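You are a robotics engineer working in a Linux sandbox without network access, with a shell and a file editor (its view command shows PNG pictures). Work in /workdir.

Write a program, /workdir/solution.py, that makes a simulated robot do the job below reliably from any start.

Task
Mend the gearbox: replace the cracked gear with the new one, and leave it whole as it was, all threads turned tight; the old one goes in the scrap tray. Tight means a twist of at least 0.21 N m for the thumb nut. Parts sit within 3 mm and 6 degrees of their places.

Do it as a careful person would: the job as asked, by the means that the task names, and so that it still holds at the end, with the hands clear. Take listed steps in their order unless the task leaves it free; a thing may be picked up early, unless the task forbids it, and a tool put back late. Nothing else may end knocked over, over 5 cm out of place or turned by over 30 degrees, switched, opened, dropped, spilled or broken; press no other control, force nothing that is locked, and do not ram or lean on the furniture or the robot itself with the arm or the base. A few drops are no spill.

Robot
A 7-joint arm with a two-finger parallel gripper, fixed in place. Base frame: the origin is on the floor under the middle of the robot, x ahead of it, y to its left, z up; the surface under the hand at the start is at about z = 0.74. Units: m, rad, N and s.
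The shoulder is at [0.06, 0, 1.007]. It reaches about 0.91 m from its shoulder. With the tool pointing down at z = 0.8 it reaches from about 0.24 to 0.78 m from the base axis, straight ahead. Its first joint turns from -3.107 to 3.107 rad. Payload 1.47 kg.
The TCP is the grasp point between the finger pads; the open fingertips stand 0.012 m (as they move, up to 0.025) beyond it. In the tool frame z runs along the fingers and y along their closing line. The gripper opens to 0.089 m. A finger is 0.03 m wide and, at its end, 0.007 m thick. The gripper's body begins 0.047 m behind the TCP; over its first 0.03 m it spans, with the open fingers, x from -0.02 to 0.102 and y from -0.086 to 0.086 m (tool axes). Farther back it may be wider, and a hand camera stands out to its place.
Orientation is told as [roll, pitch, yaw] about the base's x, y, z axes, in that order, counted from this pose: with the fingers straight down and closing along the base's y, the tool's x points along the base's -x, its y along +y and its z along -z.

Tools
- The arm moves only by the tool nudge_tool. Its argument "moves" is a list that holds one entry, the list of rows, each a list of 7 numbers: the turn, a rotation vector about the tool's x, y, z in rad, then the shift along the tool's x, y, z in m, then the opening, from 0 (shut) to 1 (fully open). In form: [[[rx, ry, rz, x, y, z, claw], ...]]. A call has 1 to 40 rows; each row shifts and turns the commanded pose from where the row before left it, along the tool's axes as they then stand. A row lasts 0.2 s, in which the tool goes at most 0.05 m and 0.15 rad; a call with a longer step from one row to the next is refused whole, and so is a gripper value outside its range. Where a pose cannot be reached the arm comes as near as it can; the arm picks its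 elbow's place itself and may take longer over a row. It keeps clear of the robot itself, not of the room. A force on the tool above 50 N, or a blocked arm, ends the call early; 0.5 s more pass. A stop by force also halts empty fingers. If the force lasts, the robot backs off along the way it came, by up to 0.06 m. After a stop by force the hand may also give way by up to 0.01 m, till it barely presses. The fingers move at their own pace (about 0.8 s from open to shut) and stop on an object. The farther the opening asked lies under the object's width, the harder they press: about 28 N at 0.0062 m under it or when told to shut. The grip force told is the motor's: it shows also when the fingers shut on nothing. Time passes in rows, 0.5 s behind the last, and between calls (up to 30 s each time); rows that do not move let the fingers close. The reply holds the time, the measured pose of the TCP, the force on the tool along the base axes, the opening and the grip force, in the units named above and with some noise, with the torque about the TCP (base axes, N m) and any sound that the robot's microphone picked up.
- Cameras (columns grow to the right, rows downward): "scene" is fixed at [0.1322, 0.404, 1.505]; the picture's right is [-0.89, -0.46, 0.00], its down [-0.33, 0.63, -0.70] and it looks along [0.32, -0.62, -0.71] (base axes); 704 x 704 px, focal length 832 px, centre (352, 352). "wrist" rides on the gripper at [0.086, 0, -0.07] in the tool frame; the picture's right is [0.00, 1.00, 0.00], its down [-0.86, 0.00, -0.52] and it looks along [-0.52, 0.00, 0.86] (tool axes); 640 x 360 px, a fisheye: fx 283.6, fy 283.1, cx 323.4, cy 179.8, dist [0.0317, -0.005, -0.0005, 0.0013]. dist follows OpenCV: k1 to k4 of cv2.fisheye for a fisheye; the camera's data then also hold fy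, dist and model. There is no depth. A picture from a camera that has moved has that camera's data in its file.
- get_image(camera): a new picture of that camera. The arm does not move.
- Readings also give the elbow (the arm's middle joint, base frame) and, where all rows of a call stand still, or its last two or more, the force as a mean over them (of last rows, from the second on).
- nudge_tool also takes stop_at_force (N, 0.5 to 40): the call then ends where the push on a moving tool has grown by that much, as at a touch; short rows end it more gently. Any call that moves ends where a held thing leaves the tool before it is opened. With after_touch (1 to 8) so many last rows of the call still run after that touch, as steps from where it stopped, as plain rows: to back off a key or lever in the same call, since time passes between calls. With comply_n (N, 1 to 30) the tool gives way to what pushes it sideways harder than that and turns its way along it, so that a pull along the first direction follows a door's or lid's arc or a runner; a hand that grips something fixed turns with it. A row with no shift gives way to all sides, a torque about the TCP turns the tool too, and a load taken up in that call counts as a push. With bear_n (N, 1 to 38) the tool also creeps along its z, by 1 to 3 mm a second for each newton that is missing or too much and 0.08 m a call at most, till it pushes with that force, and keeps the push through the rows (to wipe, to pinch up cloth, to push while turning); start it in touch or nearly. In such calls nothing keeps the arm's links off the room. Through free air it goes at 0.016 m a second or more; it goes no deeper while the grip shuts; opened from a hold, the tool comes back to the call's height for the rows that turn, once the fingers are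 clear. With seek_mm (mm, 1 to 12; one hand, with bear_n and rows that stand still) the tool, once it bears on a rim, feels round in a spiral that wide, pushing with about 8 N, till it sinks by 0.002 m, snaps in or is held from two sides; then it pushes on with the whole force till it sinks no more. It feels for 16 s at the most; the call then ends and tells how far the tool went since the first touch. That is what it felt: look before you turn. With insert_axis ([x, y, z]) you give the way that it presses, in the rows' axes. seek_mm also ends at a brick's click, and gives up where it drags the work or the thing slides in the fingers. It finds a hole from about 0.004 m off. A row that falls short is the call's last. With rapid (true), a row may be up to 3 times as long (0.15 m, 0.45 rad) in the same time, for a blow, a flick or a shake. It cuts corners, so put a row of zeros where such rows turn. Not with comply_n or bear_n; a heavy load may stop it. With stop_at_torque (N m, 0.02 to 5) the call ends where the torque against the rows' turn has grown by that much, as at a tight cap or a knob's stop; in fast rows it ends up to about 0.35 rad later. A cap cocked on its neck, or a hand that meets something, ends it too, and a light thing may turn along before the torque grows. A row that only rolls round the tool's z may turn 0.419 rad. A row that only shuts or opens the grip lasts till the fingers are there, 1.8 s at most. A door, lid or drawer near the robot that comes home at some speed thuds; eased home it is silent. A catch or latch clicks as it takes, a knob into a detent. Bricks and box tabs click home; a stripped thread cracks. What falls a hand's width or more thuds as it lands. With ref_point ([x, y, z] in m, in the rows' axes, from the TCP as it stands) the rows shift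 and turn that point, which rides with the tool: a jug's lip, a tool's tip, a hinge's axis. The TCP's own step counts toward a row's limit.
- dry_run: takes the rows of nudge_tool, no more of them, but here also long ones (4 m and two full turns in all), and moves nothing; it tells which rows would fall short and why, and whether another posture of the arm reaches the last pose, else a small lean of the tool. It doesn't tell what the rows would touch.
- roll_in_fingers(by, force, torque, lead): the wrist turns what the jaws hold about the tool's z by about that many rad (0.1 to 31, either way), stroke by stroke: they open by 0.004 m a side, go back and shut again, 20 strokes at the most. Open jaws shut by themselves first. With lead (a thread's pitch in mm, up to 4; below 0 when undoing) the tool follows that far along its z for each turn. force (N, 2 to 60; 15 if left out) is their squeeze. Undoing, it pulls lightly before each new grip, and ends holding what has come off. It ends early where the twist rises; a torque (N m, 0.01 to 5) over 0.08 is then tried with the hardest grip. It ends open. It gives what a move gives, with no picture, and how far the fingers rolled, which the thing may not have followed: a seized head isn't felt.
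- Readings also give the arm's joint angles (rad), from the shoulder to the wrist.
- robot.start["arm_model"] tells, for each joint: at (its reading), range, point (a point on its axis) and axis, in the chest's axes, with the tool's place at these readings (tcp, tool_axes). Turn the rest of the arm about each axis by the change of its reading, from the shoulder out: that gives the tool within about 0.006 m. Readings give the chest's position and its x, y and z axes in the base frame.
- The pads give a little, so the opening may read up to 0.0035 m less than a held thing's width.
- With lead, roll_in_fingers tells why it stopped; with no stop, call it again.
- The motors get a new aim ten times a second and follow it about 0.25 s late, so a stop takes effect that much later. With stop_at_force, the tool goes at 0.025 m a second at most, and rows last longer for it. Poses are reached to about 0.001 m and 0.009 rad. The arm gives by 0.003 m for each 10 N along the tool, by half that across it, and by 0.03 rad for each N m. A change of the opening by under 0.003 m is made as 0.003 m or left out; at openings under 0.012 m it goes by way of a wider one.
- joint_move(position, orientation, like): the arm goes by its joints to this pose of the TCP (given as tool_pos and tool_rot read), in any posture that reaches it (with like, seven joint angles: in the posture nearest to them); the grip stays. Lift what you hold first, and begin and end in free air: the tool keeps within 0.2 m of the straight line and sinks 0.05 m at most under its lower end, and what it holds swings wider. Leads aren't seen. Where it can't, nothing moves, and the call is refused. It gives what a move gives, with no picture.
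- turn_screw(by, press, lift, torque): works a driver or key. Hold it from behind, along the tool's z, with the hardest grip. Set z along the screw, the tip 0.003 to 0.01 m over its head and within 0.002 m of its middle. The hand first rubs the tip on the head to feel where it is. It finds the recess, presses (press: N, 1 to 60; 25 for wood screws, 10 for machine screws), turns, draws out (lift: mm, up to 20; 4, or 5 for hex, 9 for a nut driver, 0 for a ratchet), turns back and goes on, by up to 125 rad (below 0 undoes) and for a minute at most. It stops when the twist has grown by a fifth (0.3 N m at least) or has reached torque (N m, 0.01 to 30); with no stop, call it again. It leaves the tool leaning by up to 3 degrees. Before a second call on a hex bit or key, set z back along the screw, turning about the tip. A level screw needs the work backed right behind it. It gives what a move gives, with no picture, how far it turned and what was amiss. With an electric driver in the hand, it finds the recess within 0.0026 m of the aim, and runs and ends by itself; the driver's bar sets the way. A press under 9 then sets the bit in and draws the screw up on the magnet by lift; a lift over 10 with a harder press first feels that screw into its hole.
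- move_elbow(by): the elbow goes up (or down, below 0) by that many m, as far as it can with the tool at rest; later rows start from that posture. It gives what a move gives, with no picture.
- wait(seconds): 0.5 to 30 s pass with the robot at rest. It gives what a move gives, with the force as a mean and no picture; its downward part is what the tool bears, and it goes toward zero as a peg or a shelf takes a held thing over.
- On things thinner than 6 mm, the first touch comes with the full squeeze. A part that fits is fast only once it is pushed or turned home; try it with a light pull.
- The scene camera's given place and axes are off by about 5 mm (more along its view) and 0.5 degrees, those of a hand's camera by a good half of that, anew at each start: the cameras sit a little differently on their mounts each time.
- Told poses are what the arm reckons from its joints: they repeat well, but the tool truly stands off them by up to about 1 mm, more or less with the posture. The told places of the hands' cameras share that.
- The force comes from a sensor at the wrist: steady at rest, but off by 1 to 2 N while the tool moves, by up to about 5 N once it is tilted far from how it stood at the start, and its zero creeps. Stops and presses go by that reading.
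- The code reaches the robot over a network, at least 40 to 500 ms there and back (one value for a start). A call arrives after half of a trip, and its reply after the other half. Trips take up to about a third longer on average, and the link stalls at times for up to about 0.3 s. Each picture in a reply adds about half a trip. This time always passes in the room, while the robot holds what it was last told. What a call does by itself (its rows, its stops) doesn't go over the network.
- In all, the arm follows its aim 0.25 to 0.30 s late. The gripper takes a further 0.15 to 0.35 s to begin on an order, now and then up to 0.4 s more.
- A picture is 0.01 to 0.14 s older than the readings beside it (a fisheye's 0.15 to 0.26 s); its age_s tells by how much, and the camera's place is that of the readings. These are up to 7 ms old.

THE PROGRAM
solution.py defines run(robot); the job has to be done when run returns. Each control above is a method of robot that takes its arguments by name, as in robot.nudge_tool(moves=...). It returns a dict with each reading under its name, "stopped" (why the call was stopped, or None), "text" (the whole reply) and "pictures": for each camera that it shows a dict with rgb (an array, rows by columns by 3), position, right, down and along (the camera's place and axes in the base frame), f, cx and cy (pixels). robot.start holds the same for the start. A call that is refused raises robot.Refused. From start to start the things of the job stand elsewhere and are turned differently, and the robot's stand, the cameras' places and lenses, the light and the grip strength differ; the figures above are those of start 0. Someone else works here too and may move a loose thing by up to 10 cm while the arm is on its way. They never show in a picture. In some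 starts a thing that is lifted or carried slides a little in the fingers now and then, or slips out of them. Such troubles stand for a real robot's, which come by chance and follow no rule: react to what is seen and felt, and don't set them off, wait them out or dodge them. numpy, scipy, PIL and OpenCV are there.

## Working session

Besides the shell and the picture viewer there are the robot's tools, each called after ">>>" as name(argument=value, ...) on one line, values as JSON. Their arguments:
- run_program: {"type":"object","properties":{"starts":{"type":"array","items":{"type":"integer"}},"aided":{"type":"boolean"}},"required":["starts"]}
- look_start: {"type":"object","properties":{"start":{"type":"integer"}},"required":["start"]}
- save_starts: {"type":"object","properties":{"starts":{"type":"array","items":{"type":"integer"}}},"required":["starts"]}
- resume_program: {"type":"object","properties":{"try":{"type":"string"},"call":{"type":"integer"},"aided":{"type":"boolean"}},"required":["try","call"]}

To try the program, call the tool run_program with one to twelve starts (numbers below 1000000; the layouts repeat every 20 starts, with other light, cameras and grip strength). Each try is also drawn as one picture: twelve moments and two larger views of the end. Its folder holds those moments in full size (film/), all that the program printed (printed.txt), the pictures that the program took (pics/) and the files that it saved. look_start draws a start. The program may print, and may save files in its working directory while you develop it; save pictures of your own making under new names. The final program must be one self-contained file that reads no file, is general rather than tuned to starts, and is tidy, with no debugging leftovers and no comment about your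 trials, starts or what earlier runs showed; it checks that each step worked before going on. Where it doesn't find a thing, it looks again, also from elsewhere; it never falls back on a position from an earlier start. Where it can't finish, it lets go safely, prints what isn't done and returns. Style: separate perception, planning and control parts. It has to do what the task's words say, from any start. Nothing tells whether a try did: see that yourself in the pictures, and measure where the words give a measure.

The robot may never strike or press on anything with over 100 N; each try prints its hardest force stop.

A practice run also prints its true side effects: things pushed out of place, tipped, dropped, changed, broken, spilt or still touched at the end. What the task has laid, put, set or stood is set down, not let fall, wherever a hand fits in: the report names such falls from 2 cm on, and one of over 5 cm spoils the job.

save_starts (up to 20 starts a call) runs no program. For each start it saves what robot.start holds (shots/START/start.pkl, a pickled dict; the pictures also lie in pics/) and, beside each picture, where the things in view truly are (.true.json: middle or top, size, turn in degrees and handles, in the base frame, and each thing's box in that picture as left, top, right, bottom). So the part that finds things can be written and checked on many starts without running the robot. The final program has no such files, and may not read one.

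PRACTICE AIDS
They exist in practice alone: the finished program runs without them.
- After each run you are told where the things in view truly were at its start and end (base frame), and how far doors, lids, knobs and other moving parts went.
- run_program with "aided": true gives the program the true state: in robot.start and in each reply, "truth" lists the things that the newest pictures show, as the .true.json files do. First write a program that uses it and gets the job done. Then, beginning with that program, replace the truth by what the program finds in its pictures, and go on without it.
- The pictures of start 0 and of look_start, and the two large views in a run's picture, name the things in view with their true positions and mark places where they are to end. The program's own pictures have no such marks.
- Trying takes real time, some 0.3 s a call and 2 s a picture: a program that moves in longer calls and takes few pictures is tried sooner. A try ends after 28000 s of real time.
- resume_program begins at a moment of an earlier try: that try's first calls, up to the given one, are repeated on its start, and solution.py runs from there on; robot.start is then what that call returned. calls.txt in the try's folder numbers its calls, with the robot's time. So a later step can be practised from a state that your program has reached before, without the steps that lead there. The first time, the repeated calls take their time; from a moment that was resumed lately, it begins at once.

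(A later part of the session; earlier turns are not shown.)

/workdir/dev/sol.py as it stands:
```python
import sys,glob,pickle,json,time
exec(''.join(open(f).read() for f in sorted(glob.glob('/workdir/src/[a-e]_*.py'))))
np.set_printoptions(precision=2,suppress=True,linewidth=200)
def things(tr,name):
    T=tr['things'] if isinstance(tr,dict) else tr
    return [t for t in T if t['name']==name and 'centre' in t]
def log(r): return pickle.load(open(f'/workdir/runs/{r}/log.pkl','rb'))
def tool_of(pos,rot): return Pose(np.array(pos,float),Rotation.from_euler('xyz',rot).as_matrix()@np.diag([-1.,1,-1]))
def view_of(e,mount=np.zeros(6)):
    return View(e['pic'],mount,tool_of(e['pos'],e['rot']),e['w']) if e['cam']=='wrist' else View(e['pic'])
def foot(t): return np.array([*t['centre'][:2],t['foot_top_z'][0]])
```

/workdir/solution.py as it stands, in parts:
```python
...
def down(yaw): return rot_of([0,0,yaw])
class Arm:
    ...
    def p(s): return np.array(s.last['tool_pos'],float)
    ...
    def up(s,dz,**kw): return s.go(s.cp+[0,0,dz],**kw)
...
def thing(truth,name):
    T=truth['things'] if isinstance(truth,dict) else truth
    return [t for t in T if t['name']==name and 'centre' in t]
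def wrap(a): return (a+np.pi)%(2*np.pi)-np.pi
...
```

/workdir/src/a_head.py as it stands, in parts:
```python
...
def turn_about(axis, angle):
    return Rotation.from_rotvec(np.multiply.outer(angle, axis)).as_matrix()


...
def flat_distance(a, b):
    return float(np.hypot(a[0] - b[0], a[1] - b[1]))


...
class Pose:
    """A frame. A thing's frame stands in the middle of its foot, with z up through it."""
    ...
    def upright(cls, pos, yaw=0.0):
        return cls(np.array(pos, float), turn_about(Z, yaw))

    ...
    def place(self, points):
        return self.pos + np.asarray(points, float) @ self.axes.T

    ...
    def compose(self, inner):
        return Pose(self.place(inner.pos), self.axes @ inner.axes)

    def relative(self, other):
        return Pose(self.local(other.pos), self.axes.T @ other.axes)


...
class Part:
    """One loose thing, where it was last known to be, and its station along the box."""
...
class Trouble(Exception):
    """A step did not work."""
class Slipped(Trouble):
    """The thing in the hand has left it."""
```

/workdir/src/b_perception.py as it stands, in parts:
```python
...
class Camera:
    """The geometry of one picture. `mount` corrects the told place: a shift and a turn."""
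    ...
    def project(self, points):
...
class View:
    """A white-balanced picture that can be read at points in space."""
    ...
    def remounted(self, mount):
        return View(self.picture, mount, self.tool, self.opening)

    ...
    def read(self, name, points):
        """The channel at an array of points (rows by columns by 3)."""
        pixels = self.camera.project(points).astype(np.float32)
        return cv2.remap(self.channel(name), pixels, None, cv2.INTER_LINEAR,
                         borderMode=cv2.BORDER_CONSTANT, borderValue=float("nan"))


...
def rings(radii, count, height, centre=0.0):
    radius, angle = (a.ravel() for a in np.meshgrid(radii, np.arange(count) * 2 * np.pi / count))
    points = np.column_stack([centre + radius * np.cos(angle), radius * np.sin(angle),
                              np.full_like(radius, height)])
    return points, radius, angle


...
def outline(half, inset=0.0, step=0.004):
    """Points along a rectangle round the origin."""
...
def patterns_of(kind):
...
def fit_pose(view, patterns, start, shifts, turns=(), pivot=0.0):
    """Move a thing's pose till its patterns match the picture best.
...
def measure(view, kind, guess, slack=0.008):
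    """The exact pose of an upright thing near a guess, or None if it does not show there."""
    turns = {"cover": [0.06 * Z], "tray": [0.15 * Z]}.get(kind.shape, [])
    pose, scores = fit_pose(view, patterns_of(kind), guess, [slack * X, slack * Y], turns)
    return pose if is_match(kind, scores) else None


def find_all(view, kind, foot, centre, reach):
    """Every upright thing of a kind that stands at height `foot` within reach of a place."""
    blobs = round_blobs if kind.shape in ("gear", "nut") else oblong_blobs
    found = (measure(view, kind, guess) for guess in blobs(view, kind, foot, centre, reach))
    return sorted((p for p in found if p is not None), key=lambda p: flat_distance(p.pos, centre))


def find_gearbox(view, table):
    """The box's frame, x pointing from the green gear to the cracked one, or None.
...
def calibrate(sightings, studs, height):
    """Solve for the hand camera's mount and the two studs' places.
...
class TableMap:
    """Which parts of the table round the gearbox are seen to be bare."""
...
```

View /workdir/view/a.png

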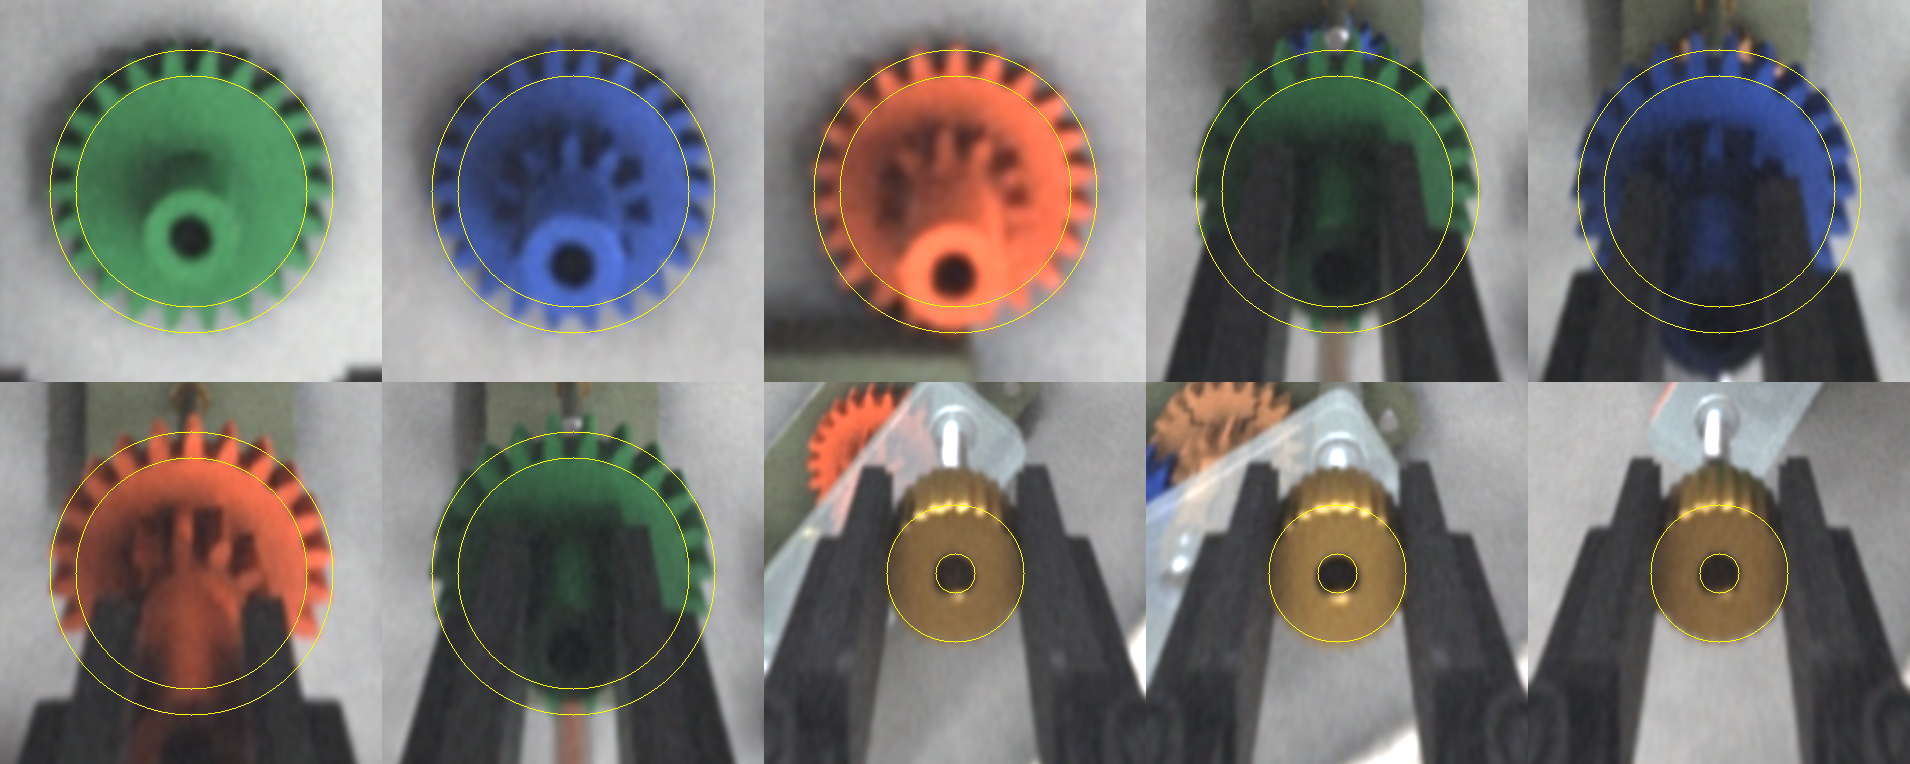

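```bash
cd /workdir && cat > dev/t6.py <<'E'
exec(open('/workdir/dev/sol.py').read())
mount=pickle.load(open('dev/mounts.pkl','rb'))[0]
for r,idx in [('005_start0',[10,15,20]),('006_start0',[1,14]),('007_start0',[0,1,2,20]),('004_start0',[0,4,16]),('010_start1',[0,1,3,4,5,8,9]),('010_start16',[0,4,9])]:
    L=log(r)
    for i in idx:
        e=L[i]; T=tool_of(e['pos'],e['rot']); c=T.relative(Camera(e['pic']).pose)
        print(r,i,e['rot'],c.pos*1e3,np.degrees(Rotation.from_matrix(c.axes).as_euler('zxy')),Camera(e['pic'],mount).project(T.place([0,0,0.012])))
E
python dev/t6.py
```

```text
005_start0 10 [-0.002, -0.002, 1.576] [ 85.37  -1.39 -69.37] [ 90.01  -0.03 -31.24] [321.02 255.99]
005_start0 15 [0.0, 0.001, 1.569] [ 85.67  -1.25 -69.51] [ 89.99   0.04 -31.15] [321.04 256.65]
005_start0 20 [-0.002, 0.001, 1.569] [ 85.37  -1.19 -69.61] [ 89.95   0.05 -31.19] [320.86 255.81]
006_start0 1 [0.002, -0.002, 1.574] [ 85.46  -1.09 -69.77] [ 90.03  -0.   -31.17] [320.47 255.78]
006_start0 14 [0.002, -0.004, 1.569] [ 85.42  -0.82 -69.44] [ 90.03   0.04 -31.23] [320.   255.98]
007_start0 0 [0.0, -0.003, 1.566] [ 85.59  -1.41 -69.36] [ 90.     0.01 -31.26] [321.24 256.26]
007_start0 1 [0.003, 0.0, -0.885] [ 85.89   1.36 -69.8 ] [ 90.08  -0.01 -31.05] [314.63 256.95]
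007_start0 2 [0.002, 0.0, -0.887] [ 85.89   1.12 -69.7 ] [ 90.01  -0.1  -31.05] [314.69 257.12]
007_start0 20 [0.0, -0.003, -1.012] [ 86.31   1.02 -69.86] [ 90.12  -0.05 -31.08] [315.3 257.4]
004_start0 0 [0.003, 0.002, -0.525] [ 85.51   1.15 -69.63] [ 90.1   -0.05 -31.09] [314.94 256.46]
004_start0 4 [0.002, 0.002, -0.55] [ 85.64   1.09 -69.83] [ 90.05  -0.03 -31.14] [315.15 256.07]
004_start0 16 [0.003, 0.0, -0.779] [ 85.77   1.11 -69.5 ] [ 90.03  -0.09 -31.11] [314.78 256.98]
010_start1 0 [0.0, -0.003, 1.356] [ 84.81  -0.64 -69.85] [ 89.92  -0.02 -31.1 ] [319.16 254.9 ]
010_start1 1 [-0.002, -0.004, -2.36] [ 87.26  -0.61 -69.85] [ 90.05  -0.09 -31.12] [318.94 258.81]
010_start1 3 [-0.002, -0.004, -2.36] [ 87.19  -0.68 -69.65] [ 90.05  -0.09 -31.09] [319.12 259.16]
010_start1 4 [-0.002, -0.002, -0.784] [ 86.48   1.47 -69.68] [ 89.96   0.01 -31.17] [314.33 257.52]
010_start1 5 [0.0, -0.002, 2.355] [ 85.91  -1.16 -69.57] [ 90.03   0.02 -31.12] [320.76 257.12]
010_start1 8 [0.0, -0.004, -1.829] [ 87.84  -0.   -69.75] [ 90.03  -0.02 -31.1 ] [317.81 260.  ]
010_start1 9 [0.0, -0.002, -1.831] [ 87.65   0.12 -69.48] [ 90.01  -0.1  -31.22] [317.09 259.56]
010_start16 0 [0.005, 0.002, 1.359] [ 87.49  -0.12 -69.83] [ 89.95   0.02 -31.17] [318.2  258.94]
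010_start16 4 [-0.002, -0.004, -0.789] [ 85.35  -0.52 -69.74] [ 90.07   0.05 -31.12] [319.4  255.89]
010_start16 9 [0.002, -0.003, -1.829] [ 85.     0.08 -69.56] [ 90.07   0.04 -31.16] [317.89 255.43]
```

```bash
cd /workdir && cat >> src/b_perception.py <<'E'


class Eyes:
    """Takes pictures. The hand camera's place is tied to the TCP's reading."""

    def __init__(self, robot, arm):
        self.robot, self.arm = robot, arm
        self.mount = np.zeros(6)
        first = robot.start.get("pictures", {}).get("wrist") or self._picture("wrist")
        self.tcp_in_camera = Camera(first).pose.local(arm.tool.pos)

    def _picture(self, camera):
        return self.robot.get_image(camera=camera)["pictures"][camera]

    def scene(self):
        return View(self._picture("scene"))

    def wrist(self):
        picture, tool = self._picture("wrist"), self.arm.tool
        position = tool.pos - Camera(picture).pose.axes @ self.tcp_in_camera
        return View({**picture, "position": position}, self.mount, tool, self.arm.opening)

E
cat > src/c_planning.py <<'E'

# ======================================================================================
# Planning
# ======================================================================================

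SHOULDER = np.array([0.06, 0.0])
REACH = (0.30, 0.70)        # where parts may be laid, from the base's axis
WRIST_LIMIT = 2.8
HEADROOM = 0.102            # whatever travels stays this far over the table


def hand_axes(yaw):
    """The tool's axes with the fingers straight down. The camera is on the side opposite `yaw`."""
    return turn_about(Z, yaw) @ np.diag([-1.0, 1.0, -1.0])


def bearing(pos):
    return float(np.arctan2(pos[1] - SHOULDER[1], pos[0] - SHOULDER[0]))


def open_width(kind):
    return kind.width + 0.015


def hand_slabs(opening):
    """The hand as stacked slabs: from x, to x, half width, and underside over the TCP."""
    half = opening / 2
    return [(-0.015, 0.015, half + 0.008, -FINGERTIP), (-0.015, 0.015, half + 0.016, -0.008),
            (-0.018, 0.018, half + 0.024, 0.012), (-0.02, 0.02, half + 0.045, 0.027),
            (-0.03, 0.102, 0.086, 0.047)]


def clearance(obstacles, tcp, yaw, opening):
    """How far the hand stays from the nearest of some points, each the top of something."""
    points = Pose.upright(tcp, yaw + np.pi).local(obstacles)
    return min(np.max([near - points[:, 0], points[:, 0] - far, np.abs(points[:, 1]) - half,
                       underside - points[:, 2]], 0).min(initial=1.0)
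               for near, far, half, underside in hand_slabs(opening))


def top_points(kind, pose):
    """Points along the upper edges of a thing."""
    if kind.shape == "gear":
        points = np.vstack([rings([kind.radius], 24, WHEEL_TOP)[0], rings([0.009], 8, kind.height)[0],
                            rings([0.017], 12, min(0.02, kind.height - 0.014))[0]])
    elif kind.shape == "nut":
        points = rings([kind.radius], 12, kind.height)[0]
    else:
        points = outline(COVER_HALF if kind is COVER else TRAY_HALF, step=0.008) + kind.height * Z
    return pose.place(points)


def distance_to(kind, pose, points):
    """How far points lie outside a thing's footprint."""
    local = pose.local(points)[..., :2]
    if kind.shape in ("gear", "nut"):
        return np.linalg.norm(local, axis=-1) - kind.radius
    return (np.abs(local) - (COVER_HALF if kind is COVER else TRAY_HALF)).max(-1)


class Layout:
    """What stands where on the table, and the choices that follow from that."""

    def __init__(self, box, table_map, parts):
        self.box, self.map, self.parts = box, table_map, parts
        self.table = box.pos[2]
        self.spots = {}
        self.strangers = self._strangers()

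    def seat(self, part):
        return self.box.compose(Pose(np.array([part.station, 0.0, part.kind.seat])))

    def _strangers(self):
        """Whatever else shows on or beyond the table, taken to rise steeply from its outline."""
        grid = self.map.grid
        known = np.linalg.norm(np.maximum(np.abs(self.box.local(grid)[..., :2]) - PLATE_HALF, 0), axis=-1) < 0.05
        for part in self.parts:
            if part.pose is not None and not part.mounted:
                known |= distance_to(part.kind, part.pose, grid) < 0.03
        depth = ndimage.distance_transform_edt(self.map.seen & ~self.map.bare & ~known) * self.map.STEP
        grid, depth = grid[::2, ::2], depth[::2, ::2]
        edge = (depth > 0) & (depth < 0.09)
        return grid[edge] + np.outer(2.2 * depth[edge], Z)

    def obstacles(self, but):
        """The tops of the gearbox and of the loose things, save one."""
        points = [outline(PLATE_HALF, step=0.008) + PLATE_TOP * Z]
        for station in COVER_HOLES:
            stud = abs(station) == STUD_STATION
            points.append(rings([0.008 if stud else 0.004], 8, STUD_TOP if stud else SHAFT_TOP, station)[0])
        return np.vstack([self.box.place(np.vstack(points))]
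                         + [top_points(p.kind, p.pose) for p in self.parts if p is not but and p.pose is not None])

    def hand_yaw(self, part, pose, usable, liked):
        """The hand's yaw for a part at a pose: roomy first, then near the liked one."""
        tcp = pose.pos + part.kind.grip_height * Z
        if part.kind is COVER:
            choices = [pose.yaw, pose.yaw + np.pi]
        else:
            choices = liked + np.arange(-12, 12) * np.pi / 12
        obstacles, opening = self.obstacles(part), open_width(part.kind)

        def merit(yaw):
            return (3 * min(clearance(obstacles, tcp, yaw, opening), 0.012)
                    + min(clearance(self.strangers, tcp, yaw, opening), 0.025)
                    - 0.001 * abs(wrap(yaw - liked)) - (0.0 if usable(tcp, yaw) else 1.0))

        return max(choices, key=merit)

    def rule_out(self, pose, kind):
        self.map.bare &= distance_to(kind, pose, self.map.grid) > 0

    def choose_spot(self, part):
        """Reserve a bare, reachable place near the gearbox where the hand has room."""
        self.spots.pop(part, None)
        grid, kind = self.map.grid, part.kind
        room = ndimage.distance_transform_edt(np.pad(self.map.bare, 1))[1:-1, 1:-1] * self.map.STEP
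        for other in self.parts:
            for pose in (other.pose, self.spots.get(other)):
                if other is not part and pose is not None:
                    room = np.minimum(room, distance_to(other.kind, pose, grid))
        if kind is COVER:
            along = self.box.axes[:2, 0] / self.map.STEP
            room = np.min([ndimage.shift(room, along * station, order=0)
                           for station in np.linspace(-0.09, 0.09, 7)], 0)
        radius = np.linalg.norm(grid[..., :2], axis=-1)
        cost = (np.linalg.norm(grid - self.seat(part).pos, axis=-1)
                + 0.5 * np.maximum(radius - np.linalg.norm(self.box.pos[:2]), 0)
                + 3.0 * np.maximum(kind.radius + 0.04 - room, 0))
        cost[(room < kind.radius + 0.02) | (radius < REACH[0]) | (radius > REACH[1])] = np.inf
        tall = np.vstack([self.strangers] + [top_points(NUT, self.seat(p)) for p in self.parts if p.kind is NUT]
                         + [top_points(COVER, self.box.compose(Pose(COVER.seat * Z)))])
        for index in np.argsort(cost, axis=None)[:np.isfinite(cost).sum()]:
            spot = Pose(grid.reshape(-1, 3)[index], self.box.axes)
            tcp = spot.pos + kind.grip_height * Z
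            if any(clearance(tall, tcp, self.box.yaw + half, open_width(kind)) > 0.008 for half in (0, np.pi)):
                self.spots[part] = spot
                return spot
        raise Trouble(f"there is no room on the table for the {part.name}")

E
cat > src/d_control.py <<'E'

# ======================================================================================
# Control
# ======================================================================================

class Arm:
    """Moves the hand, fingers down, and watches over what it holds."""
    ROW_SHIFT, ROW_TURN, ROW_ROLL, MOST_ROWS = 0.04, 0.14, 0.4, 36

    def __init__(self, robot):
        self.robot = robot
        self.reading = robot.start if "tool_pos" in robot.start else robot.wait(seconds=0.5)
        self.claw = min(self.opening / FULL_OPENING, 1.0)
        self.held_width = None

    @property
    def tool(self):
        turn = Rotation.from_euler("xyz", self.reading["tool_rot"]).as_matrix()
        return Pose(np.array(self.reading["tool_pos"], float), turn @ hand_axes(0.0))

    @property
    def yaw(self):
        return wrap(self.tool.yaw + np.pi)

    @property
    def height(self):
        return self.reading["tool_pos"][2]

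    @property
    def opening(self):
        return self.reading["grip_width"]

    @property
    def wrist(self):
        return self.reading["joint angles"][6]

    @property
    def lift_force(self):
        return self.reading.get("mean force", self.reading["ft_force"])[2]

    def _send(self, rows, rest=0, **options):
        """Run rows of turn and shift. Gives the reason if the call was stopped."""
        rows = [[*map(float, row), self.claw] for row in list(rows) + [np.zeros(6)] * rest]
        self.reading = self.robot.nudge_tool(moves=[rows], **options)
        if self.held_width is not None and self.opening < self.held_width - 0.006:
            self.held_width = None
            raise Slipped("it slipped out of the fingers")
        return self.reading["stopped"]

    def _glide(self, shift, turn, shares, rest, **options):
        """Shift and yaw by the given shares of the whole, ending with the fingers straight down."""
        start = self.tool.axes
        levelling = Rotation.from_matrix(start.T @ hand_axes(self.yaw)).as_rotvec()
        rows, axes, done = [], start, 0.0
        for share in shares:
            after = turn_about(Z, turn * share) @ start @ turn_about(levelling, share)
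            rows.append([*Rotation.from_matrix(axes.T @ after).as_rotvec(), *(axes.T @ shift) * (share - done)])
            axes, done = after, share
        return self._send(rows, rest, **options)

    def wrist_at(self, pos, yaw):
        """The last joint's angle for a pose, on the branch that keeps it in range."""
        return wrap(self.wrist + wrap(bearing(pos) - bearing(self.tool.pos)) - (yaw - self.yaw))

    def can_face(self, pos, yaw):
        return abs(self.wrist_at(pos, yaw)) < WRIST_LIMIT - 0.3

    def move(self, pos, yaw=None, rest=1):
        """Go in a straight line through free air, easing in and out."""
        shift, turn = np.asarray(pos) - self.tool.pos, 0.0
        if yaw is not None:
            turn = self.wrist + wrap(bearing(pos) - bearing(self.tool.pos)) - self.wrist_at(pos, yaw)
        count = min(int(1.3 * np.linalg.norm(shift) / self.ROW_SHIFT) + 2, self.MOST_ROWS)
        excess = abs(turn) - count * self.ROW_TURN / 1.3
        if excess > 0.5:
            before = self.yaw
            self.roll(-np.sign(turn) * excess)
            turn -= np.sign(turn) * excess + wrap(self.yaw - before - np.sign(turn) * excess)
        count = max(count, int(1.3 * abs(turn) / self.ROW_TURN) + 1)
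        even = np.arange(1, count + 1) / count
        stopped = self._glide(shift, turn, even - 0.045 * np.sin(2 * np.pi * even), rest)
        if stopped or np.linalg.norm(self.tool.pos - pos) > 0.015:
            raise Trouble(f"the arm did not get to {np.round(pos, 3)}: {stopped or 'out of reach'}")

    def rise_to(self, z):
        if self.height < z - 0.003:
            self.move([*self.tool.pos[:2], z], rest=0)

    def align(self, target, point=np.zeros(3), yaw=None):
        """Bring a point of the tool frame exactly over a place, by small steps."""
        for _ in range(5):
            error = (np.asarray(target) - self.tool.place(point)) * [1, 1, 0]
            turn = 0.0 if yaw is None else wrap(yaw - self.yaw)
            if np.linalg.norm(error) < 0.0004 and abs(turn) < 0.003:
                return
            count = int(max(np.linalg.norm(error) / self.ROW_SHIFT, abs(turn) / self.ROW_TURN)) + 1
            error = error if np.linalg.norm(error) > 0.002 else 0.8 * error
            self._send([[0, 0, -0.8 * turn / count, *(self.tool.axes.T @ error) / count]] * count, rest=1)

    def slide(self, rise, step=0.004, rest=0, **options):
        """Go straight up or down. Gives the reason if it was stopped."""
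        count = min(int(abs(rise) / step) + 1, self.MOST_ROWS)
        return self._send([[0, 0, 0, *(self.tool.axes[2] * rise / count)]] * count, rest, **options)

    def feel_down(self, z, enough, force=4.0, step=0.002):
        """Sink towards `z` till something bears; a touch above `enough` is tried once more."""
        for _ in range(5):
            before = self.height
            if not self.slide(z - before, step, stop_at_force=force):
                return False
            if self.height < enough or before - self.height < 0.0007:
                break
        return True

    def feel_for_hole(self):
        self._send([], rest=3, bear_n=5, seek_mm=5)

    def roll(self, angle, sink=0.0, pace=ROW_ROLL, **options):
        """Turn about the fingers' own axis; positive is the way that tightens a nut."""
        count = min(int(abs(angle) / pace) + 1, self.MOST_ROWS)
        return self._send([[0, 0, angle / count, 0, 0, sink / count]] * count, **options)

    def set_opening(self, width):
        self.held_width = None
        self.claw = min(width / FULL_OPENING, 1.0)
        self._send([], rest=1)

    def grip(self, width):
        """Shut the fingers on something that should be this wide."""
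        self.set_opening(0.0)
        if abs(self.opening - width) > 0.004:
            raise Trouble(f"the fingers shut to {self.opening:.3f} m, not {width:.3f} m")
        self.held_width = self.opening

    def tighten(self, torque):
        """Twist a nut with the hardest grip. True if the twist rose to the torque."""
        self.held_width = None
        self.reading = self.robot.roll_in_fingers(by=1.5, force=60, torque=torque, lead=1000 * THREAD_PITCH)
        self.claw = min(self.opening / FULL_OPENING, 1.0)
        return "rose to the torque" in self.reading["text"]

E
cat > src/e_job.py <<'E'

# ======================================================================================
# The job
# ======================================================================================

TIGHT = 0.33                # N m, with a margin over what is asked
TRIES = 5


class Job:
    def __init__(self, robot):
        self.arm = Arm(robot)
        self.eyes = Eyes(robot, self.arm)
        self.nuts = [Part("nut at the green gear", NUT, -STUD_STATION, mounted=True),
                     Part("nut at the new gear", NUT, STUD_STATION, mounted=True)]
        self.cover = Part("cover", COVER, 0.0, mounted=True)
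        self.green = Part("green gear", GREEN, -SHAFT_PITCH, mounted=True)
        self.blue = Part("blue gear", BLUE, 0.0, mounted=True)
        self.cracked = Part("cracked gear", CRACKED, SHAFT_PITCH, mounted=True)
        self.new = Part("new gear", NEW, SHAFT_PITCH)
        self.tray = Part("scrap tray", TRAY)
        self.parts = [*self.nuts, self.cover, self.green, self.blue, self.cracked, self.new, self.tray]
        self.table = NOMINAL_TABLE
        self.layout = None
        self.held = None            # the part in the hand
        self.in_hand = None         # its pose in the tool frame

    def steps(self):
        """The whole job: what each step is called, its method, and the part it is about."""
        return ([("survey the table", self.survey, None)]
                + [(f"take off the {p.name}", self.lay_aside, p) for p in (*self.nuts, self.cover, self.green, self.blue)]
                + [("put the cracked gear in the tray", self.scrap, self.cracked)]
                + [(f"fit the {p.name}", self.fit_gear, p) for p in (self.new, self.blue, self.green)]
                + [("fit the cover", self.fit_cover, self.cover)]
                + [(f"screw on the {p.name}", self.fit_nut, p) for p in self.nuts])

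    def run(self):
        steps = self.steps()
        for number, (name, method, part) in enumerate(steps):
            if not self.attempt(name, method, part):
                print("Not done:", "; ".join(step[0] for step in steps[number:]))
                break
        else:
            print("The gearbox is mended.")
        self.arm.rise_to(self.table + 0.25)

    def attempt(self, name, method, part):
        for _ in range(TRIES):
            try:
                method(part)
                return True
            except Trouble as trouble:
                print(f"Trouble at '{name}': {trouble}")
                self.recover()
        return False

    def recover(self):
        """Get the hand empty and up."""
        part = self.held
        if part is not None and self.arm.held_width is not None:
            try:
                self.park(part)
                return
            except Trouble as trouble:
                print(f"Trouble in laying down the {part.name}: {trouble}")
        if part is not None:
            part.pose = Pose.upright([*self.arm.tool.pos[:2], self.table], part.pose.yaw)
        self.held = None
        self.arm.set_opening(max(self.arm.opening, open_width(NUT)))
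        self.arm.rise_to(self.travel_height())

    # ------------------------------------------------------------ getting about

    def travel_height(self):
        below = FINGERTIP if self.held is None else self.held.kind.grip_height
        return self.table + HEADROOM + below

    def hover(self, place, yaw, z=None):
        """Go over a place, by way of the height at which nothing is in the way."""
        self.arm.rise_to(self.travel_height())
        self.arm.move([place[0], place[1], self.travel_height() if z is None else z], yaw)

    def box_yaw(self, place):
        """The yaw at which the fingers close across the box, the nearer way round."""
        choices = [self.layout.box.yaw, self.layout.box.yaw + np.pi]
        return min(choices, key=lambda yaw: (not self.arm.can_face(place, yaw), abs(wrap(yaw - self.arm.yaw))))

    def overview(self, place, yaw):
        """A picture from high up, with the place near its middle."""
        self.arm.rise_to(self.table + 0.2)
        pos = np.array([place[0], place[1], self.table + 0.31]) + 0.06 * hand_axes(yaw)[:, 0]
        pos[:2] *= np.clip(np.linalg.norm(pos[:2]), 0.32, 0.62) / np.linalg.norm(pos[:2])
        self.arm.rise_to(pos[2])
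        self.arm.move(pos, yaw)
        return self.eyes.wrist()

    # ------------------------------------------------------------ the survey

    def survey(self, _):
        box, views = self.find_box()
        box = self.calibrate_on_nuts(box, views)
        views = [view.remounted(self.eyes.mount) for view in views]
        for part in (self.new, self.tray):
            found = [pose for view in views for pose in find_all(view, part.kind, self.table, box.pos, 0.42)]
            part.pose = found[0] if found else self.search(part, box.pos)
        self.layout = Layout(box, TableMap(views, box), self.parts)
        for part in self.parts:
            if part.mounted:
                part.pose = self.layout.seat(part)
        for part in (self.cover, self.green, self.blue, *self.nuts):
            self.layout.choose_spot(part)

    def find_box(self):
        """The gearbox's rough frame, and pictures of the table round it from three sides."""
        for view in self.first_looks():
            guess = find_gearbox(view, self.table)
            if guess is None:
                continue
            turns = (1.4, 0.0, -1.4) if self.arm.wrist < 0 else (-1.4, 0.0, 1.4)
            views = [self.overview(guess.pos, bearing(guess.pos) + np.pi + 1.4 * turn) for turn in turns]
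            boxes = [box for box in (find_gearbox(view, self.table) for view in views)
                     if box is not None and flat_distance(box.pos, guess.pos) < 0.05]
            if boxes:
                return Pose(np.mean([box.pos for box in boxes], 0), boxes[0].axes), views
        raise Trouble("the gearbox is nowhere to be seen")

    def first_looks(self):
        yield self.eyes.scene()
        yield self.eyes.wrist()
        for way in (0.0, 0.7, -0.7):
            yield self.overview(0.5 * turn_about(Z, way)[:, 0], way + 1.0)

    def calibrate_on_nuts(self, box, views):
        """Look at both nuts from all round and touch one; this fixes the box and the camera."""
        studs = box.place([[nut.station, 0, 0] for nut in self.nuts])[:, :2]
        views = list(views)
        for stud, over in ((1, 0.085), (0, 0.05)):
            place = [*studs[stud], self.table + NUT.seat + NUT.height + over]
            sense = 1 if self.arm.wrist > 0 else -1
            for wrist in (2.1 * sense, 0.0, -2.1 * sense):
                self.arm.move(place, self.arm.yaw + self.arm.wrist_at(place, self.arm.yaw) - wrist)
                views.append(self.eyes.wrist())
            self.arm.rise_to(self.travel_height())
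        studs = self.solve_mount(views, studs, (0.016, 0.004))
        self.feel_height(studs[0])
        studs = self.solve_mount(views, studs, (0.008, 0.002))
        way = studs[1] - studs[0]
        return Pose.upright([*studs.mean(0), self.table], np.arctan2(way[1], way[0]))

    def solve_mount(self, views, studs, slacks):
        for slack in slacks:
            sightings = []
            for view in (view.remounted(self.eyes.mount) for view in views):
                for number, stud in enumerate(studs):
                    nut = measure(view, NUT, Pose.upright([*stud, self.table + NUT.seat]), slack)
                    if nut is not None:
                        sightings.append((view.picture, number, view.camera.project(nut.place(NUT.height * Z))))
            if min(sum(s[1] == number for s in sightings) for number in (0, 1)) < 3:
                raise Trouble("the nuts do not show well enough")
            mount, studs, error = calibrate(sightings, studs, self.table + NUT.seat + NUT.height)
            self.eyes.mount = mount
        if error > 1.0:
            raise Trouble("the pictures of the nuts do not agree")
        return studs

    def feel_height(self, stud):
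        """Touch a nut's top with the shut fingers; the table lies a known way under it."""
        touch = self.table + NUT.seat + NUT.height + FINGERTIP
        self.arm.set_opening(0.0)
        self.arm.move([*stud, touch + 0.018])
        for force, step in ((4.0, 0.002), (2.5, 0.001)):
            if not self.arm.feel_down(self.arm.height - 0.034, -np.inf, force, step):
                raise Trouble("the fingers found no nut to touch")
            felt = self.arm.height
            self.arm.slide(0.004)
        self.table += felt - touch
        self.arm.rise_to(self.travel_height())

    # ------------------------------------------------------------ finding loose things

    def spot(self, view, part, near, reach):
        """The part's pose on the table if this picture shows it, leaving out its twin."""
        twins = [p for p in self.parts if p is not part and p.kind is part.kind and p.pose is not None]
        for pose in find_all(view, part.kind, self.table, near, reach):
            if all(flat_distance(pose.pos, twin.pose.pos) > 0.015 for twin in twins):
                if part.pose is not None and abs(wrap(pose.yaw - part.pose.yaw)) > np.pi / 2:
                    pose = Pose.upright(pose.pos, pose.yaw + np.pi)
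                return pose
        return None

    def search(self, part, near):
        """Look for a part from above and from several sides."""
        for shift, side in (((0, 0), 1), ((0, 0), -1), ((0, 0.2), 1), ((0, -0.2), -1), ((-0.1, 0), 0)):
            place = np.array(near[:2]) + turn_about(Z, bearing(near))[:2, :2] @ shift
            view = self.overview(place, bearing(place) + np.pi + 1.6 * side)
            pose = self.spot(view, part, near, 0.45)
            if pose is not None:
                return pose
        raise Trouble(f"the {part.name} is nowhere to be seen")

    def sight(self, part):
        """Bring the part's pose up to date. True if it still stands where it was thought to."""
        view, before = self.eyes.wrist(), part.pose
        part.pose = (measure(view, part.kind, before, 0.005) or self.spot(view, part, before.pos, 0.16)
                     or self.search(part, before.pos))
        return (flat_distance(part.pose.pos, before.pos) < 0.006 and abs(wrap(part.pose.yaw - before.yaw)) < 0.1
                and flat_distance(self.arm.tool.pos, view.tool.pos) + abs(self.arm.height - view.tool.pos[2]) < 0.003)

    # ------------------------------------------------------------ taking and laying down

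    def close_on(self, part):
        """Sink round a part from just above it, and grip it."""
        arm, kind = self.arm, part.kind
        z = part.pose.pos[2] + kind.grip_height
        if arm.feel_down(z, z + 0.002, 6.0, 0.004) and arm.height > z + 0.002:
            raise Trouble(f"the fingers met something on the way to the {part.name}")
        if abs(arm.height - z) > 0.0006:
            arm.slide(z - arm.height)
        arm.grip(kind.width)
        self.held, part.mounted = part, False
        offset = arm.tool.local(part.pose.pos) * [1, 0, 1]
        flipped = abs(wrap(part.pose.yaw - arm.yaw)) > np.pi / 2
        self.in_hand = Pose(offset, hand_axes(0.0).T @ turn_about(Z, np.pi * flipped))

    def come_over(self, part, yaw):
        """Bring the open fingers just above a part."""
        kind = part.kind
        z = part.pose.pos[2] + kind.height + FINGERTIP + 0.008
        if part.mounted:
            z = max(z, self.table + SHAFT_TOP + FINGERTIP + 0.004)
        if self.arm.feel_down(z, z + 0.003, 6.0, 0.005) and self.arm.height > z + 0.003:
            raise Trouble(f"the hand met something above the {part.name}")
        self.arm.align(part.pose.pos, yaw=yaw if kind is COVER else None)

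    def pick_up(self, part):
        """Take a part from the table, following it if it has been moved."""
        arm = self.arm
        arm.set_opening(open_width(part.kind))
        for _ in range(6):
            liked = part.pose.yaw if part.kind is COVER else self.layout.box.yaw
            yaw = self.layout.hand_yaw(part, part.pose, arm.can_face, liked)
            self.hover(part.pose.pos, yaw)
            if not self.sight(part):
                continue
            self.come_over(part, part.pose.yaw + np.pi * np.round(wrap(yaw - part.pose.yaw) / np.pi))
            if not self.sight(part):
                continue
            square = part.pose.yaw + np.pi * np.round(wrap(yaw - part.pose.yaw) / np.pi)
            arm.align(part.pose.pos, yaw=square if part.kind is COVER else None)
            self.close_on(part)
            self.layout.spots.pop(part, None)
            arm.rise_to(self.travel_height())
            return
        raise Trouble(f"the {part.name} could not be pinned down")

    def take_off(self, part):
        """Lift a gear or the cover off the box."""
        arm = self.arm
        arm.set_opening(open_width(part.kind))
        yaw = self.box_yaw(part.pose.pos)
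        self.hover(part.pose.pos, yaw)
        if part.kind is not COVER and not self.is_seated(part):
            raise Trouble(f"the {part.name} does not show on its shaft")
        self.come_over(part, yaw)
        self.close_on(part)
        top = self.table + (STUD_TOP if part.kind is COVER else SHAFT_TOP) + part.kind.grip_height + 0.004
        for _ in range(3):
            if not arm.slide(top - arm.height, 0.005, stop_at_force=10):
                arm.rise_to(self.travel_height())
                return
        self.held, part.mounted = None, True
        raise Trouble(f"the {part.name} sticks")

    def set_down(self, part, floor):
        """Lower what is held till it stands. False if it meets something higher than the floor."""
        arm = self.arm
        z = floor + self.in_hand.pos[2]
        if not arm.feel_down(z + 0.012, z + 0.012, 5.0, 0.005):
            arm.feel_down(z - 0.008, z + 0.002, 3.0)
        return arm.height < z + 0.004

    def let_go(self, part):
        part.pose = Pose.upright(self.arm.tool.place(self.in_hand.pos), self.arm.tool.compose(self.in_hand).yaw)
        self.held = None
        self.arm.set_opening(open_width(part.kind))
        self.arm.slide(0.025, 0.01)
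        self.arm.rise_to(self.travel_height())

    def park(self, part):
        """Lay the held part on a bare spot."""
        arm, layout = self.arm, self.layout
        for _ in range(4):
            spot = layout.spots.get(part) or layout.choose_spot(part)
            self.hover(spot.pos, layout.hand_yaw(part, spot, arm.can_face, arm.yaw))
            if self.set_down(part, self.table):
                self.let_go(part)
                part.pose = Pose.upright([*part.pose.pos[:2], self.table], part.pose.yaw)
                del layout.spots[part]
                return
            layout.rule_out(layout.spots.pop(part), part.kind)
        raise Trouble(f"no bare spot was found for the {part.name}")

    def lay_aside(self, part):
        if part.mounted:
            self.unscrew(part) if part.kind is NUT else self.take_off(part)
            self.park(part)
        self.sight(part)

    def scrap(self, gear):
        arm, tray = self.arm, self.tray
        self.take_off(gear) if gear.mounted else self.pick_up(gear)
        for _ in range(4):
            yaw = self.layout.hand_yaw(gear, Pose(tray.pose.pos + TRAY_FLOOR * Z), arm.can_face, arm.yaw)
            self.hover(tray.pose.pos - 0.04 * hand_axes(yaw)[:, 0], yaw, self.travel_height() + 0.03)
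            if not self.sight(tray):
                continue
            self.hover(tray.pose.pos, yaw)
            if self.set_down(gear, self.table + TRAY_FLOOR):
                break
        else:
            raise Trouble("the tray could not be pinned down")
        self.let_go(gear)
        self.hover(arm.tool.pos, yaw, self.table + 0.19)
        self.sight(tray)
        if distance_to(TRAY, tray.pose, gear.pose.pos) > -CRACKED.radius + 0.005:
            gear.pose = Pose.upright([*gear.pose.pos[:2], self.table])
            raise Trouble("the cracked gear is not in the tray")

    # ------------------------------------------------------------ putting together

    def is_seated(self, part):
        """Whether a picture shows a gear or a nut fully down in its place."""
        seat = self.layout.seat(part)
        pose, scores = fit_pose(self.eyes.wrist(), patterns_of(part.kind)[:1], seat, [0.012 * Z])
        return scores[0] > 0.5 and abs(pose.pos[2] - seat.pos[2]) < 0.003

    def check_hold(self, part):
        """Measure where the part sits between the fingers; trouble if it has slid."""
        view = self.eyes.wrist()
        patterns = patterns_of(part.kind)[:1] if part.kind is NUT else patterns_of(part.kind)
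        pose, scores = fit_pose(view, patterns, view.tool.compose(self.in_hand), [0.006 * view.tool.axes[:, 0]])
        seen = view.tool.relative(pose)
        if scores[0] < 0.5 or abs(seen.pos[0] - self.in_hand.pos[0]) > 0.0015:
            raise Trouble(f"the {part.name} has slid in the fingers")
        self.in_hand = Pose((seen.pos + self.in_hand.pos) / 2, self.in_hand.axes)

    def offer(self, part, yaw, over):
        """Hold the part exactly over its seat, with its foot just above the given height."""
        seat = self.layout.seat(part)
        self.hover(seat.pos, yaw)
        self.arm.move([*seat.pos[:2], self.table + over + 0.006 + self.in_hand.pos[2]])
        self.check_hold(part)
        self.arm.align(seat.pos, self.in_hand.pos, yaw if part.kind is COVER else None)
        return seat.pos[2] + self.in_hand.pos[2]

    def leave_mounted(self, part):
        self.let_go(part)
        part.mounted, part.pose = True, self.layout.seat(part)

    def fit_gear(self, gear):
        arm = self.arm
        self.take_off(gear) if gear.mounted else self.pick_up(gear)
        home = self.offer(gear, self.box_yaw(self.layout.seat(gear).pos), SHAFT_TOP)
        on_shaft = self.table + SHAFT_TOP + self.in_hand.pos[2]
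        for _ in range(10):
            arm.feel_down(home - 0.004, home + 0.002)
            if arm.height < home + 0.002:
                break
            if arm.height > on_shaft - 0.004:
                self.check_hold(gear)
                arm.feel_for_hole()
            else:
                arm.slide(0.003)
                arm.roll(0.3 * 2 * np.pi / TEETH)
        else:
            raise Trouble(f"the {gear.name} does not go home")
        self.leave_mounted(gear)
        if not self.is_seated(gear):
            raise Trouble(f"the {gear.name} does not show in its place")

    def fit_cover(self, cover):
        arm = self.arm
        self.pick_up(cover)
        yaw = self.layout.box.yaw + np.pi * (self.in_hand.axes[0, 0] > 0)
        home = self.offer(cover, yaw, STUD_TOP)
        seat = self.layout.seat(cover)
        for along in (0, 0.0012, -0.0012, 0.0024, -0.0024):
            arm.align(seat.place(along * X), self.in_hand.pos, yaw)
            arm.feel_down(home - 0.004, home + 0.002)
            if arm.height < home + 0.002:
                self.leave_mounted(cover)
                return
            arm.slide(0.003)
        raise Trouble("the cover does not go home")

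    # ------------------------------------------------------------ the threads

    def comes_away(self, unloaded):
        """Pull lightly on the held nut. If the thread still holds it, ease off again."""
        self.arm.slide(0.0025, rest=3)
        if self.arm.lift_force < unloaded - 3.0:
            self.arm.slide(-0.0025)
            return False
        return not self.arm.slide(0.008, 0.002, stop_at_force=8)

    def rewind(self, nut, wrist, z):
        """Open round the nut and turn the hand back for the next stroke."""
        arm = self.arm
        self.held = None
        arm.set_opening(open_width(NUT))
        arm.roll(wrist - arm.wrist, sink=arm.height - z, rest=2)
        arm.align(self.layout.seat(nut).pos, FINGERTIP / 2 * Z)

    def unscrew(self, nut):
        arm, seat = self.arm, self.layout.seat(nut)
        arm.set_opening(open_width(NUT))
        self.hover(seat.pos, None)
        arm.roll(WRIST_LIMIT - arm.wrist, rest=2)
        unloaded, risen = arm.lift_force, nut.pose.pos[2] - seat.pos[2]
        self.come_over(nut, None)
        for _ in range(12):
            self.close_on(nut)
            self.held, nut.mounted = None, True
            turn = WRIST_LIMIT + arm.wrist
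            arm.roll(-turn, sink=-turn * THREAD_PITCH / (2 * np.pi))
            risen = min(risen + turn * THREAD_PITCH / (2 * np.pi), 0.0085)
            nut.pose = Pose(seat.pos + risen * Z, seat.axes)
            if risen > 0.005 and self.comes_away(unloaded):
                self.held, nut.mounted = nut, False
                arm.rise_to(self.travel_height())
                return
            self.rewind(nut, WRIST_LIMIT, seat.pos[2] + risen + NUT.grip_height)
        raise Trouble(f"the {nut.name} does not come off")

    def start_thread(self, nut):
        """Set the nut on its stud and turn it till the thread holds it."""
        arm = self.arm
        self.pick_up(nut)
        self.hover(self.layout.seat(nut).pos, None)
        for _ in range(3):
            arm.roll(-WRIST_LIMIT - arm.wrist, rest=2)
            unloaded = arm.lift_force
            home = self.offer(nut, None, STUD_TOP)
            arm.feel_down(home + 0.003, home + 0.009)
            if arm.height > home + 0.0105:
                arm.feel_for_hole()
            arm.roll(WRIST_LIMIT - arm.wrist, pace=0.3, bear_n=4, stop_at_torque=0.15)
            risen = arm.height - home
            if not self.comes_away(unloaded):
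                self.held, nut.mounted = None, True
                nut.pose = Pose(self.layout.seat(nut).pos + risen * Z)
                return
        raise Trouble(f"the thread of the {nut.name} does not catch")

    def fit_nut(self, nut):
        arm, seat = self.arm, self.layout.seat(nut)
        if nut.mounted:
            arm.set_opening(open_width(NUT))
            self.hover(seat.pos, None)
            self.come_over(nut, None)
        else:
            self.start_thread(nut)
        risen = nut.pose.pos[2] - seat.pos[2]
        for _ in range(12):
            self.rewind(nut, -WRIST_LIMIT, seat.pos[2] + risen + NUT.grip_height)
            arm.grip(NUT.width)
            before, turn = arm.wrist, WRIST_LIMIT - arm.wrist
            stopped = arm.roll(turn, sink=turn * THREAD_PITCH / (2 * np.pi),
                               pace=0.4 if risen > 0.0025 else 0.25, stop_at_torque=0.12)
            risen = max(risen - (arm.wrist - before) * THREAD_PITCH / (2 * np.pi), 0.0)
            nut.pose = Pose(seat.pos + risen * Z)
            if stopped:
                break
        self.rewind(nut, -0.5, seat.pos[2] + NUT.grip_height)
        tight = any(arm.tighten(TIGHT) for _ in range(4))
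        arm.set_opening(open_width(NUT))
        arm.slide(0.02, 0.01)
        self.hover(seat.pos, None)
        if not tight or not self.is_seated(nut):
            raise Trouble(f"the {nut.name} is not down tight")
        nut.pose = seat


def run(robot):
    Job(robot).run()
E
cat > dev/trace.py <<'E'


# ---- development tracing (not part of the final file)
import pickle as _pk, functools as _ft, traceback as _tb
_T=dict(f=None,depth=0,log=[],n=0,last=None)
def _w(s): _T['f'].write('  '*_T['depth']+s+'\n'); _T['f'].flush()
def _fmt(x):
    if isinstance(x,Part): return x.name
    if isinstance(x,Kind): return x.shape
    if isinstance(x,Pose): return 'P(%s %.3f t%.1f)'%(np.round(x.pos*1e3,1).tolist(),x.yaw,np.degrees(np.arccos(min(1,abs(x.axes[2,2])))))
    if isinstance(x,(float,np.floating)): return '%.4f'%x
    if isinstance(x,np.ndarray): return str(np.round(x,4).tolist()) if x.size<10 else 'arr'
    if isinstance(x,(list,tuple)): return '['+', '.join(_fmt(i) for i in x)+']' if len(x)<8 else 'list%d'%len(x)
    if x is None or isinstance(x,(bool,int,str,np.bool_)): return str(x)
    return type(x).__name__
def _wrap(fn,name,skip,quiet=False):
    @_ft.wraps(fn)
    def g(*a,**k):
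        if quiet:
            r=fn(*a,**k); _w('. %s(%s) -> %s'%(name,', '.join(_fmt(x) for x in a[skip:]),_fmt(r))); return r
        _w('> %s(%s)'%(name,', '.join(_fmt(x) for x in a[skip:]))); _T['depth']+=1
        try: r=fn(*a,**k)
        except Exception as e: _w('!! %r'%e); raise
        finally: _T['depth']-=1
        if r is not None: _w('< %s %s'%(name,_fmt(r)))
        return r
    return g
for _n,_f in list(vars(Job).items()):
    if callable(_f) and _n not in('__init__','travel_height','steps','run','box_yaw','first_looks','hover'): setattr(Job,_n,_wrap(_f,_n,1))
for _n in ('fit_pose','calibrate','find_gearbox'): globals()[_n]=_wrap(globals()[_n],_n,2 if _n!='calibrate' else 3,True)
Layout.choose_spot=_wrap(Layout.choose_spot,'choose_spot',1,True)
class _Spy:
    def __init__(s,r): s.r=r; s.start=r.start; s.Refused=r.Refused; _T['last']=r.start
    def __getattr__(s,name):
        def call(**k):
            r=getattr(s.r,name)(**k); _T['n']+=1
            if name=='get_image':
                L=_T['last']; job=_T.get('job'); p=dict(r['pictures'][k['camera']])
                _T['log'].append(dict(tag=str(_T['n']),cam=k['camera'],pic=p,pos=L.get('tool_pos'),rot=L.get('tool_rot'),w=L.get('grip_width'),truth=r.get('truth'),mount=job and job.eyes.mount,tic=job and job.eyes.tcp_in_camera,table=job and job.table,held=job and job.held and job.held.name,in_hand=job and job.in_hand and (job.in_hand.pos,job.in_hand.axes)))
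                h=''
                if job and job.held and r.get('truth'):
                    tr=r['truth']; tr=tr['things'] if isinstance(tr,dict) else tr
                    tl=job.arm.tool
                    c=[t for t in tr if 'centre' in t and flat_distance(t['centre'],tl.pos)<0.02 and abs(t['centre'][2]-tl.pos[2])<0.06]
                    h=' TRUE '+' '.join('%s %s tilt %s'%(t['name'],np.round(tl.local(t['centre'])*1e3,1),t['tilt']) for t in c)
                _w('#%d PIC %d %s%s'%(_T['n'],len(_T['log'])-1,k['camera'],h))
            else:
                _T['last']=r
                o={a:b for a,b in k.items() if a!='moves'}
                m=np.array(k['moves'][0]) if 'moves' in k else None
                extra=[l for l in r['text'].split('\n') if not l.startswith(('clock','tool_','ft_','grip','joint','elbow','chest','mean force','stopped in'))]
                _w('#%d %s %s t%.0f p%s r%s F%s Tz%s w%.4f q7 %.2f %s %s'%(_T['n'],name if m is None else '%dr'%len(m),o or '',r['clock'],np.round(np.array(r['tool_pos'])*1e3,1).tolist(),r['tool_rot'],r.get('mean force',r['ft_force']),r['ft_torque'][2],r['grip_width'],r['joint angles'][6],(r['stopped'] or '')[:110],extra or ''))
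            return r
        return call
def run(robot):
    _T['f']=open('trace.txt','w')
    try:
        job=Job(_Spy(robot)); _T['job']=job; job.run()
    except Exception: _w(_tb.format_exc()); print(_tb.format_exc()[-600:])
    finally:
        print('clock',_T['last']['clock'],'calls',_T['n'],'pics',len(_T['log']))
        for e in _T['log']: e['pic']['rgb']=cv2.imencode('.png',e['pic']['rgb'])[1]
        _pk.dump(_T['log'],open('log.pkl','wb'))
E
cat > dev/build.sh <<'E'
#!/bin/bash
cd /workdir
if [ "$1" = clean ]; then cat src/[a-e]_*.py > solution.py; else cat src/[a-e]_*.py dev/trace.py > solution.py; fi
python -c "import ast;ast.parse(open('solution.py').read())" && wc -l solution.py
E
chmod +x dev/build.sh && dev/build.sh && python -c "import solution" ; df -h /workdir | tail -1
```

```text
1329 solution.py
/dev/vda        252G  1.8G   80G   3% /
```

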